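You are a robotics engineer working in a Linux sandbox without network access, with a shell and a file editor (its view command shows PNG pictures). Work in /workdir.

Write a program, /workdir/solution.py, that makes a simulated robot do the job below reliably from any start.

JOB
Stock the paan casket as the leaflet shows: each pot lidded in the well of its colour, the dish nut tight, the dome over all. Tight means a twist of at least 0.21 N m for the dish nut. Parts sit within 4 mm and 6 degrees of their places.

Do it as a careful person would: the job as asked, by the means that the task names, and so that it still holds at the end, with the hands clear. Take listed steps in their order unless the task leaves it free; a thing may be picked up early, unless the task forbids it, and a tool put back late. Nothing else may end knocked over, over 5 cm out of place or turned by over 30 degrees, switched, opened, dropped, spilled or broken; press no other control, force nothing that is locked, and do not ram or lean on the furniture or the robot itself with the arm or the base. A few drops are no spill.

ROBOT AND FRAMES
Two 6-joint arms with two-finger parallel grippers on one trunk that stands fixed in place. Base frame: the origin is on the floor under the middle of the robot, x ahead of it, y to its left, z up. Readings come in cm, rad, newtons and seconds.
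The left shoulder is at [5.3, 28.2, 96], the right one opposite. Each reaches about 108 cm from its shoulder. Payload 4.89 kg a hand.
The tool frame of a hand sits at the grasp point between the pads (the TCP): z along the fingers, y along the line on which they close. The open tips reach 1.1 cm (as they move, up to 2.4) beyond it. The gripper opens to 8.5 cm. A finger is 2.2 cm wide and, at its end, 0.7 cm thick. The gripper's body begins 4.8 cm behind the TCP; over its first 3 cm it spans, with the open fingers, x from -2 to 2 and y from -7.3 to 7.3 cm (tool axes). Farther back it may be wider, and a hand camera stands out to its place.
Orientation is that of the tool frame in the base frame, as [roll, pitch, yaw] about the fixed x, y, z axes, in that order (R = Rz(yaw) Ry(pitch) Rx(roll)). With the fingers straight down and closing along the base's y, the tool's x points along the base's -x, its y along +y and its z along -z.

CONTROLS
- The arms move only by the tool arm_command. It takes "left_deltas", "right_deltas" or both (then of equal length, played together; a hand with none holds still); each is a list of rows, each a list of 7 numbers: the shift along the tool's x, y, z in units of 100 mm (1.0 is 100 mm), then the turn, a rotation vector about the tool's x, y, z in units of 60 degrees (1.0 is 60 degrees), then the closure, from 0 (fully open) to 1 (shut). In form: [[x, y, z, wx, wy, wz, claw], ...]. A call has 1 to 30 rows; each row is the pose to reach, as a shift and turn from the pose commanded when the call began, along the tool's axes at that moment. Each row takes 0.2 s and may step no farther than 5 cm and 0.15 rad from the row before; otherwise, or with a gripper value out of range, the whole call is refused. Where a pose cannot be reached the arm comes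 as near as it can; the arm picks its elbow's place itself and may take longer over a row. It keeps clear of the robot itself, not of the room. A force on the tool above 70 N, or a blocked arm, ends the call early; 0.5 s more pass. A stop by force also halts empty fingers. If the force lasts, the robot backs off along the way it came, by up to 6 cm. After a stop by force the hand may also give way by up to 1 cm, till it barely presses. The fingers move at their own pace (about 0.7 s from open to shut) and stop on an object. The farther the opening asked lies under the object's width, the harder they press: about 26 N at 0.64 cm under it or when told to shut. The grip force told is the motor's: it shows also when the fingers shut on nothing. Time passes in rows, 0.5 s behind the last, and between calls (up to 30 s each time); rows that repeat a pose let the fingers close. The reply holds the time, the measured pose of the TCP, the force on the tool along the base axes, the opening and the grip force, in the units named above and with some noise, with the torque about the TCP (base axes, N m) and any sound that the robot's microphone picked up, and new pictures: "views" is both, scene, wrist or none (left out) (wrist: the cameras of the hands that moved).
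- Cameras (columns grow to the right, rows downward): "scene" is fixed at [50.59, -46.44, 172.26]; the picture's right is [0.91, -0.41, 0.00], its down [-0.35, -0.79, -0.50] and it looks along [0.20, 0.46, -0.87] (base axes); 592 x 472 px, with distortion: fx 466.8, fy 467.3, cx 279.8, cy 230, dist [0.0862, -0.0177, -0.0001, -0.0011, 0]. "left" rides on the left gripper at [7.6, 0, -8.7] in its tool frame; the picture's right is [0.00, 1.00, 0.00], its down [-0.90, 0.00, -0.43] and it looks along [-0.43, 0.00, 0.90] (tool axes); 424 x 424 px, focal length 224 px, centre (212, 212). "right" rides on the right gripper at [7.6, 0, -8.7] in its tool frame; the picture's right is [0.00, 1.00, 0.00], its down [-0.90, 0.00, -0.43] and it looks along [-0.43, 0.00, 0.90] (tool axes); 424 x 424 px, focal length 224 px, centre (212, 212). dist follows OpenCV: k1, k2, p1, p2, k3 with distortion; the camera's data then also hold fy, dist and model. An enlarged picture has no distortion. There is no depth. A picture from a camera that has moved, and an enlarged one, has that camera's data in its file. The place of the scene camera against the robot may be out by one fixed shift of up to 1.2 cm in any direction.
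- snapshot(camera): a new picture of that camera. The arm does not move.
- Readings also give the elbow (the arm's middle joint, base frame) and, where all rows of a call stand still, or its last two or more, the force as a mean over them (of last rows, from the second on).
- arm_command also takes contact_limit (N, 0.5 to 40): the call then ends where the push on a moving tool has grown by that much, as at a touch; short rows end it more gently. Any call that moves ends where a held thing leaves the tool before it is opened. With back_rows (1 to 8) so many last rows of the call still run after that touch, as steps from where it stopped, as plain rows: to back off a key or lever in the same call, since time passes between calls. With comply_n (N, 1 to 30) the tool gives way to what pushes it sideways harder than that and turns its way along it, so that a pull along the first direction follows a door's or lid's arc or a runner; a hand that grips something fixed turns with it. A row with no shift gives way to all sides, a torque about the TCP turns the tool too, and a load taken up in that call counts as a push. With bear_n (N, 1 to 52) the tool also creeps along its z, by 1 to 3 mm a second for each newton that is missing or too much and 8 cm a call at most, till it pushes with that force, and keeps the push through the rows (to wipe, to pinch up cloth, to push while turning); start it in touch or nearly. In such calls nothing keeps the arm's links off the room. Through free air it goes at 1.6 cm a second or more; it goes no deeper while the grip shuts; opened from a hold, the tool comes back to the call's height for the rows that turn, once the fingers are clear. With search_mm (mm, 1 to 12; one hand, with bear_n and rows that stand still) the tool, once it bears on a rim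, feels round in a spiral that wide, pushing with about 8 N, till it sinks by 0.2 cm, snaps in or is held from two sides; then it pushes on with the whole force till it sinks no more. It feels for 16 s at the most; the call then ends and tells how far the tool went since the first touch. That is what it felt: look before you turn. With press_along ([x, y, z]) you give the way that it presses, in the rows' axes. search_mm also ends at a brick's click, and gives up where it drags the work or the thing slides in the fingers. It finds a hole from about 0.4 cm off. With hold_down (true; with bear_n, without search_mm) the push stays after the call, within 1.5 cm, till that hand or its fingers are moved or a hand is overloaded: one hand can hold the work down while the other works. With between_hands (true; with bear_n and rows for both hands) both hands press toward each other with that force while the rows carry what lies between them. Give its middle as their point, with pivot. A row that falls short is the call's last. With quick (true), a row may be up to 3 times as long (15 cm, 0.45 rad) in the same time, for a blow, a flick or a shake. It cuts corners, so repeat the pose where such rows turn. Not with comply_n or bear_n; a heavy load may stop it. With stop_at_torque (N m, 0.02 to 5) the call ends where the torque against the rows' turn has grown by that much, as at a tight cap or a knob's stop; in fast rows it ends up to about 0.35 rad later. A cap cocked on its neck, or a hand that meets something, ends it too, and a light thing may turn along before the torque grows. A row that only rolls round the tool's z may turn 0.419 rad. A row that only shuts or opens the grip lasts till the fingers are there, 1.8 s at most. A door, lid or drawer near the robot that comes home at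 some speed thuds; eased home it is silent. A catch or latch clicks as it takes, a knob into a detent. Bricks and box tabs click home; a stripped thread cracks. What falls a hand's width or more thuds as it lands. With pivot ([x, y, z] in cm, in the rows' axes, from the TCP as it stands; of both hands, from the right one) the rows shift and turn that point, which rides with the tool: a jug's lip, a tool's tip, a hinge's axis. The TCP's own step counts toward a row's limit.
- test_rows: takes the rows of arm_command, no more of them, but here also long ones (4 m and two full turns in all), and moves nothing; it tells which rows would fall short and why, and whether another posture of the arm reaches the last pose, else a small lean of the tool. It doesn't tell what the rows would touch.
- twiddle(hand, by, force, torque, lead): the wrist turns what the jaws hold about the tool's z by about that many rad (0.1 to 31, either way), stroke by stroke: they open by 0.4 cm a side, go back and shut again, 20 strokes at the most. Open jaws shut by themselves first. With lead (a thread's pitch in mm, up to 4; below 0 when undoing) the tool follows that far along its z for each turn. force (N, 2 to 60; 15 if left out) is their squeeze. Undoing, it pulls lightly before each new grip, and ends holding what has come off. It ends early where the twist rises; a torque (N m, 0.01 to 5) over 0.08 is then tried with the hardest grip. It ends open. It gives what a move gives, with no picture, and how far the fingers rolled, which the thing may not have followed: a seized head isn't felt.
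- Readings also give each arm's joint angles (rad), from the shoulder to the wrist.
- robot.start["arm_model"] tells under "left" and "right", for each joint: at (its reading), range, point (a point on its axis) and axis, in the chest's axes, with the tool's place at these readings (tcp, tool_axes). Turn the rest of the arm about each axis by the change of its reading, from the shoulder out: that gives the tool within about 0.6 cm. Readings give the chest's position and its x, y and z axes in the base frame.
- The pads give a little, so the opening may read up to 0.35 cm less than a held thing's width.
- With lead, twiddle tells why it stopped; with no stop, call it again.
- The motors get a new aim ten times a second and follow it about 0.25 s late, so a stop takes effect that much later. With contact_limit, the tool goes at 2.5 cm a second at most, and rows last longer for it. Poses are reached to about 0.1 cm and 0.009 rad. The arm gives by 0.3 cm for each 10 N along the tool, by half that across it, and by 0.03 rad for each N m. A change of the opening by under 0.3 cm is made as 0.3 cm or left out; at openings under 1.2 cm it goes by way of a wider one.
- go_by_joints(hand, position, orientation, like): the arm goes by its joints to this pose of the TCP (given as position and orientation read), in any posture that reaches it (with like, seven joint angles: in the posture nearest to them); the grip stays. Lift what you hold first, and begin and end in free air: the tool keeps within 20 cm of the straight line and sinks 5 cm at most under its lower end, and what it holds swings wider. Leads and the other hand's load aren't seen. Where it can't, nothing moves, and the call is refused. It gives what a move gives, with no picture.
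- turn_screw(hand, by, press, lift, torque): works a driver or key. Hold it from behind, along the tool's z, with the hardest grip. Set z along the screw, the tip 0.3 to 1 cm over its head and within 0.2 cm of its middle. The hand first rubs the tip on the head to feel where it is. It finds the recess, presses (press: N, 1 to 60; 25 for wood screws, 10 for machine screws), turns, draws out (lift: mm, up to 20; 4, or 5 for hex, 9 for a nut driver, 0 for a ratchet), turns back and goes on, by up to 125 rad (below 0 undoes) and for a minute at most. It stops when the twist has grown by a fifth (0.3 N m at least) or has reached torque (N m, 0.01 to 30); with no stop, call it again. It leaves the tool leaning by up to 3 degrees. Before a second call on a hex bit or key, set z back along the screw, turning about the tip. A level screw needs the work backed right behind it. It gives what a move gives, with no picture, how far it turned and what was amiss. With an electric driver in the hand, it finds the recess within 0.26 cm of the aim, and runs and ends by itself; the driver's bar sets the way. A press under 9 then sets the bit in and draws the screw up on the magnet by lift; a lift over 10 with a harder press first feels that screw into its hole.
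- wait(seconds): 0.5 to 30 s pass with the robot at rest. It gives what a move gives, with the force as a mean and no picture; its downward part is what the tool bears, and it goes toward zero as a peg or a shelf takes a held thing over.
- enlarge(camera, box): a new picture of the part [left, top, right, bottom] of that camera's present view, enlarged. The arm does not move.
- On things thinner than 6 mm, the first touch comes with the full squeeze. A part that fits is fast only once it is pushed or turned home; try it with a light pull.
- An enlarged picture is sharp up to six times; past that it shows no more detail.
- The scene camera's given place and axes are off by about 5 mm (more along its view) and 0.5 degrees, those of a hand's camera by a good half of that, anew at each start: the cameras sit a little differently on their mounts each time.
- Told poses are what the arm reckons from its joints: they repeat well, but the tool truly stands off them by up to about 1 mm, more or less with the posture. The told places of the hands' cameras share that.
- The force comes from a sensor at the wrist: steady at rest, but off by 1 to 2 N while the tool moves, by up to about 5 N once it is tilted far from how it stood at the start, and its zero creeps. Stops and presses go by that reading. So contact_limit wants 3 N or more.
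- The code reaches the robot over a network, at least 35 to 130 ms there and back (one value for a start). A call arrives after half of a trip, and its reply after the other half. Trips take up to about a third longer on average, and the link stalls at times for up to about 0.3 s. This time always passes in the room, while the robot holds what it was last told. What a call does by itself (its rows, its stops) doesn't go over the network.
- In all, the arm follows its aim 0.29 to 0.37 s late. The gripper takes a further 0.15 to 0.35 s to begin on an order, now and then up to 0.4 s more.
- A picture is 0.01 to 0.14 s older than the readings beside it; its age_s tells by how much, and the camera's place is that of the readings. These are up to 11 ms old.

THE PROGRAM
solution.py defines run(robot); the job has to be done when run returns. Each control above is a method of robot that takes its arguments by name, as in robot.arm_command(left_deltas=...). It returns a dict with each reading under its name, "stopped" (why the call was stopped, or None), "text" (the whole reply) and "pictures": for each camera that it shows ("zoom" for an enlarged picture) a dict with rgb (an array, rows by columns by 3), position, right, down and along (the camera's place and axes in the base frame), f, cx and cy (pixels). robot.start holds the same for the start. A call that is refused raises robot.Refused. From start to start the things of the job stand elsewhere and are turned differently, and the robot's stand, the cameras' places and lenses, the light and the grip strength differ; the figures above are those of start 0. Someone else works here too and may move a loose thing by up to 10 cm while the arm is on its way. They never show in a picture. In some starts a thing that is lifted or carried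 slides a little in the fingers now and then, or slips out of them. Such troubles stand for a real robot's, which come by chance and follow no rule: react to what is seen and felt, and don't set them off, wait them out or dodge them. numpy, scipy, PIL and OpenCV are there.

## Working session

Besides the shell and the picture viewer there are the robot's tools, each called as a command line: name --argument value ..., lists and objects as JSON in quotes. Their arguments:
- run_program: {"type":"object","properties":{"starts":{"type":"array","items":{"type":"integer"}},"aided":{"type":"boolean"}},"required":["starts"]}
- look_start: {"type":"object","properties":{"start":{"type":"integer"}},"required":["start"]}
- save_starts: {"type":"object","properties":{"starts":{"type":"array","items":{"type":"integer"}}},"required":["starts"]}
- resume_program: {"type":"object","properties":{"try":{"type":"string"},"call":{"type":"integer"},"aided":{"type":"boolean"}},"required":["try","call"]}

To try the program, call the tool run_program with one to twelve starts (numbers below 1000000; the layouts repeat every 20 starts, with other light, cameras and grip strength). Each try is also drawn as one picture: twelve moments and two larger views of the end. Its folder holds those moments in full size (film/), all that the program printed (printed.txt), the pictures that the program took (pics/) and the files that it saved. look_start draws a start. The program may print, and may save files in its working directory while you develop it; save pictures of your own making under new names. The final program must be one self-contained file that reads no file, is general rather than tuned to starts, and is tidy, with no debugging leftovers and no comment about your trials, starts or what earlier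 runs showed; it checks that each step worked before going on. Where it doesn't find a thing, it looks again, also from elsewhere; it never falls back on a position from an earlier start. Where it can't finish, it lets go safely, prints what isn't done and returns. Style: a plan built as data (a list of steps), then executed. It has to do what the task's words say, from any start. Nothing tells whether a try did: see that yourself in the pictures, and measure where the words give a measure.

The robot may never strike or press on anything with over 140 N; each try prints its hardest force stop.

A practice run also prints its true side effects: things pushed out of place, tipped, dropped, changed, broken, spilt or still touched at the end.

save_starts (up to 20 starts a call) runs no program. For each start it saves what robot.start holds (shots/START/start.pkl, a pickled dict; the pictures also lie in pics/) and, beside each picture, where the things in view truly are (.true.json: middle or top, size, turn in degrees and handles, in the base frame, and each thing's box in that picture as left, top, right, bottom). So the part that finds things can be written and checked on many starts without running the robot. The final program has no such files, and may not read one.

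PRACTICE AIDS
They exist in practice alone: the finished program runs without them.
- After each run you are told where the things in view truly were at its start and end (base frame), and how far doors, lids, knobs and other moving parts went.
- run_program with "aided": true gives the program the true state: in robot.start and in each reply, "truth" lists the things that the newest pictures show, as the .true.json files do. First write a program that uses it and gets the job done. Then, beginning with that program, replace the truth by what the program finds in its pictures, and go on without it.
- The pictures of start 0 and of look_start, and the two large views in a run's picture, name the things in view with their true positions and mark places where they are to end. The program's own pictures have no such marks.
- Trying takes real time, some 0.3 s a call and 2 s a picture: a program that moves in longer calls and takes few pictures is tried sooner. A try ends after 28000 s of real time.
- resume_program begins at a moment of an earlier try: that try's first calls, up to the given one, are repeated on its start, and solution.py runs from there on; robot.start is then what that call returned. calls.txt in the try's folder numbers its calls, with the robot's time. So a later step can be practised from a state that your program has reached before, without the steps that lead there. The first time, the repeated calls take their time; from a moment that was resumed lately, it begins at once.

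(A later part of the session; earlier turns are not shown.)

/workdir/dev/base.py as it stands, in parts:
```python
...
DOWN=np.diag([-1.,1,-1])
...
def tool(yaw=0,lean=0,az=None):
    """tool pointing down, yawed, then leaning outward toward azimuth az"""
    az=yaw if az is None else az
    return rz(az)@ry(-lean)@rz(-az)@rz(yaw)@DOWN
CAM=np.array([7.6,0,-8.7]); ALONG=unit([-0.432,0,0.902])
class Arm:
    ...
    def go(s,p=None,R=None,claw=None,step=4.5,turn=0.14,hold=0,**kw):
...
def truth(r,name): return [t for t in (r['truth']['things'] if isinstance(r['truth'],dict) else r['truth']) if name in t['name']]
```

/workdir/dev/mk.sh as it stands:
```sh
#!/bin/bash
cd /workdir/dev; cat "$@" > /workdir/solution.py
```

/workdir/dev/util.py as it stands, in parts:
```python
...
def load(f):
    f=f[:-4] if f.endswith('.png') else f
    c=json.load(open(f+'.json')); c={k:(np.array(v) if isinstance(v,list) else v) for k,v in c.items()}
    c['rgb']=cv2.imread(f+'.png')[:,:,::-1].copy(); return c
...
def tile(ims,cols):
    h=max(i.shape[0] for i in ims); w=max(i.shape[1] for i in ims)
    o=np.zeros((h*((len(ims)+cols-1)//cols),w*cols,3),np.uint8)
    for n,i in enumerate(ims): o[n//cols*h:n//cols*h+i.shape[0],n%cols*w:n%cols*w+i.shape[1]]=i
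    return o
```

```bash
cd /workdir/dev; cat > e5.py <<'E'
import time
def run(robot):
    t0=time.time()
    L=Arm(robot,'left'); Rr=Arm(robot,'right'); T=robot.start; out=[]; seen={}
    def note(r):
        for t in r.get('truth',[]): seen[(t['name'],tuple(t['centre']))]=t
    note(T)
    def keep(A,label,pic,**kw): out.append(dict(label=label,side=A.side,p=A.p.copy(),R=A.R.copy(),opening=A.opening,pic=pic,**kw))
    def zoom(A,pt,half):
        c=A.p+A.R@CAM; q=A.R.T@(np.asarray(pt)-c)
        z=q@ALONG; u=212+223.9*q[1]/z; v=212+223.9*(q@[-0.902,0,-0.432])/z; h=min(210,max(223.9*half/z,20))
        u=np.clip(u,h,424-h); v=np.clip(v,h,424-h)
        r=robot.enlarge(camera=A.side,box=[int(u-h),int(v-h),int(u+h),int(v+h)]); note(r)
        return r['pictures']['zoom']
    def pose(pt,dist,R,ahead):
        a=np.radians(ahead); return np.asarray(pt)-R@(CAM+dist*np.array([-np.sin(a),0,np.cos(a)]))
    def turn_to(A,p,yaw,lean,az=None):
        y0=np.degrees(np.arctan2(-A.R[1,0],-A.R[0,0]))
        if abs(y0-yaw)>150: A.go(A.p,tool((y0+yaw)/2))
        A.go(p,tool(yaw,lean,az),hold=1)
    tr=np.array(truth(T,'tray')[0]['centre']); tr[2]=76
    for A,s in ((L,1),(Rr,-1)):
        A.go([68,27*s,116],DOWN,hold=1); r=robot.snapshot(camera=A.side); note(r); keep(A,'wide',r['pictures'][A.side])
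    for A,s in ((L,1),(Rr,-1)):
        c=tr+[-8,30*s,1]
        for yaw,ln in ((0,5),(25*s,12)):
            A.go(pose(c,48,tool(yaw,ln),12),tool(yaw,ln),hold=1); keep(A,'over',zoom(A,c,23))
        A.go([55,38*s,110],DOWN)
    for A,s in ((L,1),(Rr,-1)):
        h=tr[:2]-[6,42*s]; al=np.degrees(np.arctan2(h[1],h[0]))+s*9
        if np.hypot(*h)<88:
            for yaw in (al-110,al,al+110):
                turn_to(A,tr+[0,0,17],yaw,0); keep(A,'cal',zoom(A,tr+[0,0,2],10))
        for ln in (22,-15):
            if ln<0 and np.hypot(*h)>84: continue
            turn_to(A,pose(tr+[0,0,2],28,tool(al,ln),17),al,ln); keep(A,'cal',zoom(A,tr+[0,0,2],10))
        A.go(A.p*[1,1,0]+[0,0,98])
        things=[t for t in seen.values() if (t['centre'][1]-tr[1])*s>0 and any(k in t['name'] for k in (' pot','lid','dish','casket dome'))]
        things.sort(key=lambda t:t['centre'][1]*s)
        dome=np.array(truth(T,'casket dome')[0]['centre']) if truth(T,'casket dome') else np.zeros(3); n=0
        for t in things:
            c=np.array(t['centre'])
            if 'lid' in t['name'] and not t['tilt']:
                n+=1
                if n>2: continue
            d,half={'leaf dish':(26,8),'casket dome':(36,11)}.get(t['name'],(22,4.5))
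            R=tool(0,7); p=pose(c,d,R,25.5)
            if s>0 and np.hypot(*(p-dome)[:2])<17 and d==22: p=pose(c,29,R,25.5)
            if s>0: A.go(A.p*[1,1,0]+[0,0,max(A.p[2],95)]); A.go(p*[1,1,0]+[0,0,max(p[2],95)],R)
            A.go(p,R,hold=1); keep(A,'close',zoom(A,c+np.random.uniform(-.7,.7,3),half),thing=t)
        A.go(A.p*[1,1,0]+[0,0,100]); A.go([55,38*s,105],DOWN)
    pickle.dump(dict(pics=out,truth=list(seen.values())),open('data.pkl','wb'))
    print(len(out),round(t0),round(time.time()-t0))
E
./mk.sh base.py e5.py
```

```text
(no output)
```

run_program --starts '[100,101,107,112,113,114,116,119]' --aided true

```text
start 100: the program ran to its end; ended at 70 s after 64 calls; force stops 0; side effects: none; picture: runs/008_start100/film.png
truly, at the start (base frame, cm): paan casket tray middle [86.5, 9.3, 80.6], turned 96.0 degrees; white pot middle [69.9, -15.7, 78.5], turned -97.0 degrees; pot lid middle [67.6, 38.9, 78.0], turned -81.0 degrees; blue pot middle [68.7, -34.4, 78.5], turned -3.0 degrees; pot lid middle [77.8, 24.2, 77.7], turned -139.0 degrees; red pot middle [75.7, -22.7, 78.5], turned -155.0 degrees; pot lid middle [75.3, 33.9, 78.0], turned 73.0 degrees; green pot middle [82.7, -7.0, 78.5], turned -91.0 degrees; pot lid middle [86.3, 24.8, 77.8], turned -178.0 degrees; yellow pot middle [70.0, -27.1, 78.5], turned -82.0 degrees; pot lid middle [85.4, 40.0, 78.0], turned 91.0 degrees; leaf dish middle [88.1, -20.5, 77.5], turned 167.0 degrees; casket dome middle [76.5, 55.1, 83.8], turned -109.0 degrees; dish nut middle [81.9, -36.0, 77.5], turned 143.0 degrees; dome board middle [78.4, 40.3, 76.4], turned -87.0 degrees; pot board middle [76.9, -22.4, 76.4], turned -82.0 degrees
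truly, at the end (base frame, cm): paan casket tray middle [86.5, 9.3, 80.6], turned 96.0 degrees; white pot middle [69.9, -15.7, 78.5], turned -97.0 degrees; pot lid middle [67.6, 38.9, 78.0], turned -81.0 degrees; blue pot middle [68.7, -34.4, 78.5], turned -3.0 degrees; pot lid middle [77.8, 24.2, 77.7], turned -139.0 degrees; red pot middle [75.7, -22.7, 78.5], turned -155.0 degrees; pot lid middle [75.3, 33.9, 78.0], turned 73.0 degrees; green pot middle [82.7, -7.0, 78.5], turned -91.0 degrees; pot lid middle [86.3, 24.8, 77.8], turned -178.0 degrees; yellow pot middle [70.0, -27.1, 78.5], turned -82.0 degrees; pot lid middle [85.4, 40.0, 78.0], turned 91.0 degrees; leaf dish middle [88.1, -20.5, 77.5], turned 167.0 degrees; casket dome middle [76.5, 55.1, 83.8], turned -109.0 degrees; dish nut middle [81.9, -36.0, 77.5], turned 143.0 degrees; dome board middle [78.4, 40.3, 76.4], turned -87.0 degrees; pot board middle [76.9, -22.4, 76.4], turned -82.0 degrees
23 1798833905 73

start 101: the program ran to its end; ended at 66 s after 58 calls; force stops 0; side effects: none; picture: runs/008_start101/film.png
truly, at the start (base frame, cm): paan casket tray middle [86.9, 5.9, 80.6], turned -15.0 degrees; white pot middle [88.4, -36.8, 78.5], turned -104.0 degrees; pot lid middle [65.2, 40.9, 77.8], turned -108.0 degrees; blue pot middle [66.8, -38.9, 78.2], turned -119.0 degrees; pot lid middle [71.4, 20.8, 77.8], turned -145.0 degrees; red pot middle [73.6, -10.7, 78.2], turned -60.0 degrees; pot lid middle [77.6, 30.3, 78.0], turned -87.0 degrees; green pot middle [84.2, -16.8, 78.5], turned -2.0 degrees; pot lid middle [88.4, 25.6, 78.0], turned -87.0 degrees; yellow pot middle [67.9, -20.9, 78.3], turned 166.0 degrees; pot lid middle [85.0, 31.7, 78.0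], turned -87.0 degrees; leaf dish middle [83.8, -27.1, 77.6], turned -92.0 degrees; casket dome middle [82.8, 51.6, 83.6], turned 5.0 degrees; dish nut middle [86.0, -10.2, 77.3], turned -2.0 degrees; pot board middle [79.5, -27.0, 76.4], turned -92.0 degrees
truly, at the end (base frame, cm): paan casket tray middle [86.9, 5.9, 80.6], turned -15.0 degrees; white pot middle [88.4, -36.8, 78.5], turned -104.0 degrees; pot lid middle [65.2, 40.9, 77.8], turned -108.0 degrees; blue pot middle [66.8, -38.9, 78.2], turned -119.0 degrees; pot lid middle [71.4, 20.8, 77.8], turned -145.0 degrees; red pot middle [73.6, -10.7, 78.2], turned -60.0 degrees; pot lid middle [77.6, 30.3, 78.0], turned -87.0 degrees; green pot middle [84.2, -16.8, 78.5], turned -2.0 degrees; pot lid middle [88.4, 25.6, 78.0], turned -87.0 degrees; yellow pot middle [67.9, -20.9, 78.3], turned 166.0 degrees; pot lid middle [85.0, 31.7, 78.0], turned -87.0 degrees; leaf dish middle [83.8, -27.1, 77.6], turned -92.0 degrees; casket dome middle [82.8, 51.6, 83.6], turned 5.0 degrees; dish nut middle [86.0, -10.2, 77.3], turned -2.0 degrees; dome board middle [77.2, 36.8, 76.4], turned -87.0 degrees; pot board middle [79.5, -27.0, 76.4], turned -92.0 degrees
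20 1798833930 67

start 107: the program ran to its end; ended at 59 s after 54 calls; force stops 0; side effects: none; picture: runs/008_start107/film.png
truly, at the start (base frame, cm): paan casket tray middle [92.5, 3.8, 80.6], turned 4.0 degrees; white pot middle [69.8, -31.8, 78.2], turned -77.0 degrees; pot lid middle [76.5, 46.1, 78.0], turned -14.0 degrees; blue pot middle [92.9, -36.0, 78.5], turned -116.0 degrees; pot lid middle [71.5, 32.3, 77.8], turned -65.0 degrees; red pot middle [90.2, -9.2, 78.3], turned -105.0 degrees; pot lid middle [84.8, 24.2, 78.0], turned -164.0 degrees; green pot middle [77.0, -13.5, 78.5], turned 117.0 degrees; pot lid middle [93.3, 26.5, 78.0], turned 34.0 degrees; yellow pot middle [76.4, -30.5, 78.5], turned 87.0 degrees; pot lid middle [87.1, 36.8, 78.0], turned -136.0 degrees; leaf dish middle [86.3, -25.0, 77.6], turned -90.0 degrees; casket dome middle [89.2, 50.1, 83.8], turned 92.0 degrees; dish nut middle [83.7, -33.8, 77.5], turned 89.0 degrees
truly, at the end (base frame, cm): paan casket tray middle [94.8, 11.5, 80.6], turned 5.0 degrees; white pot middle [69.8, -31.8, 78.2], turned -77.0 degrees; pot lid middle [76.5, 46.1, 78.0], turned -14.0 degrees; blue pot middle [92.9, -36.0, 78.5], turned -116.0 degrees; pot lid middle [71.5, 32.3, 77.8], turned -65.0 degrees; red pot middle [90.2, -9.2, 78.3], turned -105.0 degrees; pot lid middle [84.8, 24.2, 78.0], turned -164.0 degrees; green pot middle [77.0, -13.5, 78.5], turned 117.0 degrees; pot lid middle [93.3, 26.5, 78.0], turned 34.0 degrees; yellow pot middle [76.4, -30.5, 78.5], turned 87.0 degrees; pot lid middle [87.1, 36.8, 78.0], turned -136.0 degrees; leaf dish middle [86.3, -25.0, 77.6], turned -90.0 degrees; casket dome middle [89.2, 50.1, 83.8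], turned 92.0 degrees; dish nut middle [83.7, -33.8, 77.5], turned 89.0 degrees; dome board middle [83.4, 38.6, 76.4], turned -92.0 degrees; pot board middle [82.0, -25.0, 76.4], turned -90.0 degrees
19 1798833930 62

start 112: the program ran to its end; ended at 95 s after 76 calls; force stops 0; side effects: none; picture: runs/008_start112/film.png
truly, at the start (base frame, cm): paan casket tray middle [78.9, -1.2, 80.6], turned 175.0 degrees; white pot middle [73.5, -46.8, 78.5], turned -118.0 degrees; pot lid middle [55.2, 17.4, 77.8], turned 140.0 degrees; blue pot middle [57.4, -50.3, 78.5], turned 47.0 degrees; pot lid middle [64.7, 9.2, 77.8], turned 171.0 degrees; red pot middle [62.2, -22.7, 78.5], turned -23.0 degrees; pot lid middle [65.8, 16.1, 78.0], turned 170.0 degrees; green pot middle [76.3, -22.2, 78.5], turned -96.0 degrees; pot lid middle [55.3, 10.6, 77.8], turned -8.0 degrees; yellow pot middle [54.5, -35.7, 78.2], turned 106.0 degrees; pot lid middle [74.5, 19.5, 78.0], turned -90.0 degrees; leaf dish middle [70.8, -35.3, 77.6], turned -88.0 degrees; casket dome middle [60.3, 33.6, 83.8], turned -177.0 degrees; dish nut middle [70.3, -19.6, 77.1], turned 56.0 degrees; dome board middle [67.0, 25.0, 76.4], turned -90.0 degrees; pot board middle [66.5, -35.4, 76.4], turned -88.0 degrees
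truly, at the end (base frame, cm): paan casket tray middle [76.7, -7.2, 80.6], turned 175.0 degrees; white pot middle [73.5, -46.8, 78.5], turned -118.0 degrees; pot lid middle [55.2, 17.4, 77.8], turned 140.0 degrees; blue pot middle [57.4, -50.3, 78.5], turned 47.0 degrees; pot lid middle [64.7, 9.2, 77.8], turned 171.0 degrees; red pot middle [62.2, -22.7, 78.5], turned -23.0 degrees; pot lid middle [65.8, 16.1, 78.0], turned 170.0 degrees; green pot middle [76.3, -22.2, 78.5], turned -96.0 degrees; pot lid middle [55.3, 10.6, 77.8], turned -8.0 degrees; yellow pot middle [54.5, -35.7, 78.2], turned 106.0 degrees; pot lid middle [74.5, 19.5, 78.0], turned -90.0 degrees; leaf dish middle [70.8, -35.3, 77.6], turned -88.0 degrees; casket dome middle [60.3, 33.6, 83.8], turned -177.0 degrees; dish nut middle [70.3, -19.6, 77.1], turned 56.0 degrees; pot board middle [66.5, -35.4, 76.4], turned -88.0 degrees; dome board middle [67.0, 25.0, 76.4], turned -90.0 degrees
28 1798833932 96

start 113: the program ran to its end; ended at 86 s after 74 calls; force stops 0; side effects: none; picture: runs/008_start113/film.png
truly, at the start (base frame, cm): paan casket tray middle [75.3, 5.2, 80.6], turned -97.0 degrees; white pot middle [63.1, -36.5, 78.5], turned -80.0 degrees; pot lid middle [69.7, 22.5, 78.0], turned -173.0 degrees; blue pot middle [55.1, -39.5, 78.2], turned -29.0 degrees; pot lid middle [76.6, 21.0, 77.8], turned 110.0 degrees; red pot middle [63.0, -13.4, 78.5], turned 148.0 degrees; pot lid middle [55.3, 32.4, 77.7], turned -168.0 degrees; green pot middle [69.6, -12.2, 78.5], turned -106.0 degrees; pot lid middle [56.4, 22.0, 78.0], turned -74.0 degrees; yellow pot middle [60.8, -30.3, 78.5], turned -155.0 degrees; pot lid middle [73.2, 31.5,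 78.0], turned -84.0 degrees; leaf dish middle [71.0, -23.4, 77.6], turned -89.0 degrees; casket dome middle [65.3, 50.1, 83.8], turned -156.0 degrees; dish nut middle [78.5, -35.0, 77.2], turned 108.0 degrees; pot board middle [66.7, -23.5, 76.4], turned -89.0 degrees; dome board middle [67.2, 36.7, 76.4], turned -90.0 degrees
truly, at the end (base frame, cm): paan casket tray middle [75.3, 5.2, 80.6], turned -97.0 degrees; white pot middle [63.1, -36.5, 78.5], turned -80.0 degrees; pot lid middle [69.7, 22.5, 78.0], turned -173.0 degrees; blue pot middle [55.1, -39.5, 78.2], turned -29.0 degrees; pot lid middle [76.6, 21.0, 77.8], turned 110.0 degrees; red pot middle [63.0, -13.4, 78.5], turned 148.0 degrees; pot lid middle [55.3, 32.4, 77.7], turned -168.0 degrees; green pot middle [69.6, -12.2, 78.5], turned -106.0 degrees; pot lid middle [56.4, 22.0, 78.0], turned -74.0 degrees; yellow pot middle [60.8, -30.3, 78.5], turned -155.0 degrees; pot lid middle [73.2, 31.5, 78.0], turned -84.0 degrees; leaf dish middle [71.0, -23.4, 77.6], turned -89.0 degrees; casket dome middle [65.3, 50.1, 83.8], turned -156.0 degrees; dish nut middle [78.5, -35.0, 77.2], turned 108.0 degrees; dome board middle [67.2, 36.7, 76.4], turned -90.0 degrees; pot board middle [66.7, -23.5, 76.4], turned -89.0 degrees
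28 1798833905 91

start 114: the program ran to its end; ended at 83 s after 66 calls; force stops 0; side effects: none; picture: runs/008_start114/film.png
truly, at the start (base frame, cm): paan casket tray middle [73.6, -5.7, 80.6], turned -160.0 degrees; white pot middle [65.8, -29.3, 78.5], turned -117.0 degrees; pot lid middle [65.7, 19.5, 78.0], turned 87.0 degrees; blue pot middle [71.6, -44.7, 78.5], turned -112.0 degrees; pot lid middle [68.1, 12.5, 78.0], turned 82.0 degrees; red pot middle [62.3, -23.0, 78.3], turned -73.0 degrees; pot lid middle [72.0, 23.0, 78.0], turned -137.0 degrees; green pot middle [78.5, -23.3, 78.5], turned 64.0 degrees; pot lid middle [79.4, 13.9, 78.0], turned -163.0 degrees; yellow pot middle [62.3, -36.8, 78.2], turned 139.0 degrees; pot lid middle [80.2, 23.2, 78.0], turned -82.0 degrees; leaf dish middle [83.1, -36.0, 77.6], turned 162.0 degrees; casket dome middle [65.3, 38.7, 83.8], turned -114.0 degrees; dish nut middle [77.6, -49.6, 77.1], turned -12.0 degrees; pot board middle [74.4, -34.0, 76.4], turned -89.0 degrees; dome board middle [72.0, 27.7, 76.4], turned -82.0 degrees
truly, at the end (base frame, cm): paan casket tray middle [73.6, -5.7, 80.6], turned -160.0 degrees; white pot middle [65.8, -29.3, 78.5], turned -117.0 degrees; pot lid middle [65.7, 19.5, 78.0], turned 87.0 degrees; blue pot middle [71.6, -44.7, 78.5], turned -112.0 degrees; pot lid middle [68.1, 12.5, 78.0], turned 82.0 degrees; red pot middle [62.3, -23.0, 78.3], turned -73.0 degrees; pot lid middle [72.0, 23.0, 78.0], turned -137.0 degrees; green pot middle [78.5, -23.3, 78.5], turned 64.0 degrees; pot lid middle [79.4, 13.9, 78.0], turned -163.0 degrees; yellow pot middle [62.3, -36.8, 78.2], turned 139.0 degrees; pot lid middle [80.2, 23.2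, 78.0], turned -82.0 degrees; leaf dish middle [83.1, -36.0, 77.6], turned 162.0 degrees; casket dome middle [65.3, 38.7, 83.8], turned -114.0 degrees; dish nut middle [77.6, -49.6, 77.1], turned -12.0 degrees; pot board middle [74.4, -34.0, 76.4], turned -89.0 degrees; dome board middle [72.0, 27.7, 76.4], turned -82.0 degrees
26 1798833905 88

start 116: the program ran to its end; ended at 88 s after 74 calls; force stops 0; side effects: none; picture: runs/008_start116/film.png
truly, at the start (base frame, cm): paan casket tray middle [70.8, 2.5, 80.6], turned -91.0 degrees; white pot middle [58.2, -26.6, 78.5], turned -17.0 degrees; pot lid middle [55.5, 17.6, 77.7], turned 1.0 degrees; blue pot middle [51.5, -41.9, 78.5], turned 129.0 degrees; pot lid middle [72.2, 19.5, 78.0], turned -110.0 degrees; red pot middle [51.3, -19.6, 78.5], turned -97.0 degrees; pot lid middle [74.0, 33.8, 77.7], turned 97.0 degrees; green pot middle [63.3, -15.4, 78.5], turned 42.0 degrees; pot lid middle [58.7, 29.0, 78.0], turned -49.0 degrees; yellow pot middle [54.5, -33.7, 78.5], turned -90.0 degrees; pot lid middle [69.3, 27.9, 78.0], turned -91.0 degrees; leaf dish middle [72.9, -32.0, 77.6], turned -1.0 degrees; casket dome middle [57.9, 44.8, 83.8], turned -168.0 degrees; dish nut middle [64.7, -45.9, 76.8], turned -157.0 degrees; dome board middle [61.9, 33.6, 76.4], turned -91.0 degrees; pot board middle [62.0, -30.0, 76.4], turned -90.0 degrees
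truly, at the end (base frame, cm): paan casket tray middle [70.8, 2.5, 80.6], turned -91.0 degrees; white pot middle [58.2, -26.6, 78.5], turned -17.0 degrees; pot lid middle [55.5, 17.6, 77.7], turned 1.0 degrees; blue pot middle [51.5, -41.9, 78.5], turned 129.0 degrees; pot lid middle [72.2, 19.5, 78.0], turned -110.0 degrees; red pot middle [51.3, -19.6, 78.5], turned -97.0 degrees; pot lid middle [74.0, 33.8, 77.7], turned 97.0 degrees; green pot middle [63.3, -15.4, 78.5], turned 42.0 degrees; pot lid middle [58.7, 29.0, 78.0], turned -49.0 degrees; yellow pot middle [54.5, -33.7, 78.5], turned -90.0 degrees; pot lid middle [69.3, 27.9, 78.0], turned -91.0 degrees; leaf dish middle [72.9, -32.0, 77.6], turned -1.0 degrees; casket dome middle [57.9, 44.8, 83.8], turned -168.0 degrees; dish nut middle [64.7, -45.9, 76.8], turned -157.0 degrees; dome board middle [61.9, 33.6, 76.4], turned -91.0 degrees; pot board middle [62.0, -30.0, 76.4], turned -90.0 degrees
28 1798833932 90

start 119: the program ran to its end; ended at 93 s after 74 calls; force stops 0; side effects: none; picture: runs/008_start119/film.png
truly, at the start (base frame, cm): paan casket tray middle [66.0, -4.9, 80.6], turned -75.0 degrees; white pot middle [69.2, -19.1, 78.3], turned -99.0 degrees; pot lid middle [53.6, 31.8, 78.0], turned -31.0 degrees; blue pot middle [59.7, -48.4, 78.5], turned 94.0 degrees; pot lid middle [73.0, 14.0, 77.8], turned -6.0 degrees; red pot middle [55.9, -20.1, 78.5], turned 0.0 degrees; pot lid middle [51.0, 17.4, 77.8], turned 117.0 degrees; green pot middle [54.7, -38.8, 78.5], turned -82.0 degrees; pot lid middle [62.6, 20.2, 78.0], turned 28.0 degrees; yellow pot middle [55.9, -31.7, 78.5], turned -24.0 degrees; pot lid middle [70.3, 22.1, 78.0], turned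 67.0 degrees; leaf dish middle [74.0, -40.5, 77.5], turned -77.0 degrees; casket dome middle [68.1, 39.3, 83.8], turned -83.0 degrees; dish nut middle [65.7, -50.9, 76.8], turned -106.0 degrees; pot board middle [62.0, -35.0, 76.4], turned -90.0 degrees; dome board middle [62.5, 29.6, 76.4], turned -89.0 degrees
truly, at the end (base frame, cm): paan casket tray middle [72.7, 1.2, 80.6], turned -76.0 degrees; white pot middle [69.2, -19.1, 78.3], turned -99.0 degrees; pot lid middle [53.6, 31.8, 78.0], turned -31.0 degrees; blue pot middle [59.7, -48.4, 78.5], turned 94.0 degrees; pot lid middle [73.0, 14.0, 77.8], turned -6.0 degrees; red pot middle [55.9, -20.1, 78.5], turned 0.0 degrees; pot lid middle [51.0, 17.4, 77.8], turned 117.0 degrees; green pot middle [54.7, -38.8, 78.5], turned -82.0 degrees; pot lid middle [62.6, 20.2, 78.0], turned 28.0 degrees; yellow pot middle [55.9, -31.7, 78.5], turned -24.0 degrees; pot lid middle [70.3, 22.1, 78.0], turned 67.0 degrees; leaf dish middle [74.0, -40.5, 77.5], turned -77.0 degrees; casket dome middle [68.1, 39.3, 83.8], turned -83.0 degrees; dish nut middle [65.7, -50.9, 76.8], turned -106.0 degrees; pot board middle [62.0, -35.0, 76.4], turned -90.0 degrees; dome board middle [62.5, 29.6, 76.4], turned -89.0 degrees
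28 1798833905 97
```

```bash
cd /workdir; ls runs; tail -n1 runs/*_start1??/printed.txt | grep -v '^$' | paste - -; ls runs/008*
```

```text
002_start1
003_start0
004_start6
005_start6
006_start6
007_start6
008_start100
008_start101
008_start107
008_start112
008_start113
008_start114
008_start116
008_start119
==> runs/008_start100/printed.txt <==	23 1798833905 73
==> runs/008_start101/printed.txt <==	20 1798833930 67
==> runs/008_start107/printed.txt <==	19 1798833930 62
==> runs/008_start112/printed.txt <==	28 1798833932 96
==> runs/008_start113/printed.txt <==	28 1798833905 91
==> runs/008_start114/printed.txt <==	26 1798833905 88
==> runs/008_start116/printed.txt <==	28 1798833932 90
==> runs/008_start119/printed.txt <==	28 1798833905 97
runs/008_start100:
calls.txt
data.pkl
film
film.png
pics
printed.txt
solution.py

runs/008_start101:
calls.txt
data.pkl
film
film.png
pics
printed.txt
solution.py

runs/008_start107:
calls.txt
data.pkl
film
film.png
pics
printed.txt
solution.py

runs/008_start112:
calls.txt
data.pkl
film
film.png
pics
printed.txt
solution.py

runs/008_start113:
calls.txt
data.pkl
film
film.png
pics
printed.txt
solution.py

runs/008_start114:
calls.txt
data.pkl
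film
film.png
pics
printed.txt
solution.py

runs/008_start116:
calls.txt
data.pkl
film
film.png
pics
printed.txt
solution.py

runs/008_start119:
calls.txt
data.pkl
film
film.png
pics
printed.txt
solution.py
```

```bash
cd /workdir/dev; cat >> util.py <<'E'
import pickle,glob
def data():
    return {int(f.split('start')[1].split('/')[0]):pickle.load(open(f,'rb')) for f in sorted(glob.glob('/workdir/runs/008_*/data.pkl'))}
def bgr(p,s=None,txt=''):
    im=p['rgb'][::-1,::-1,::-1].copy()
    if s: im=cv2.resize(im,(s,s),interpolation=cv2.INTER_AREA)
    cv2.putText(im,txt,(2,11),0,0.4,(0,255,255)); return im
E
python3 - <<'E'
from util import *
D=data(); ims=[]
for s in (100,101,113,119):
    P=D[s]['pics']; o=[p for p in P if p['label']=='over']
    ims+=[bgr(P[0]['pic'],400,str(s)),bgr(o[0]['pic'],400),bgr(o[2]['pic'],400)]
cv2.imwrite('../pics/a.png',tile(ims,3))
ims=[]
for s,d in D.items():
    for p in d['pics']:
        if p['label']=='close' and 'nut' in p['thing']['name']: ims.append(bgr(p['pic'],260,'%d T%d'%(s,p['thing']['tilt'])))
cv2.imwrite('../pics/b.png',tile(ims,4))
E
```

```text
(no output)
```

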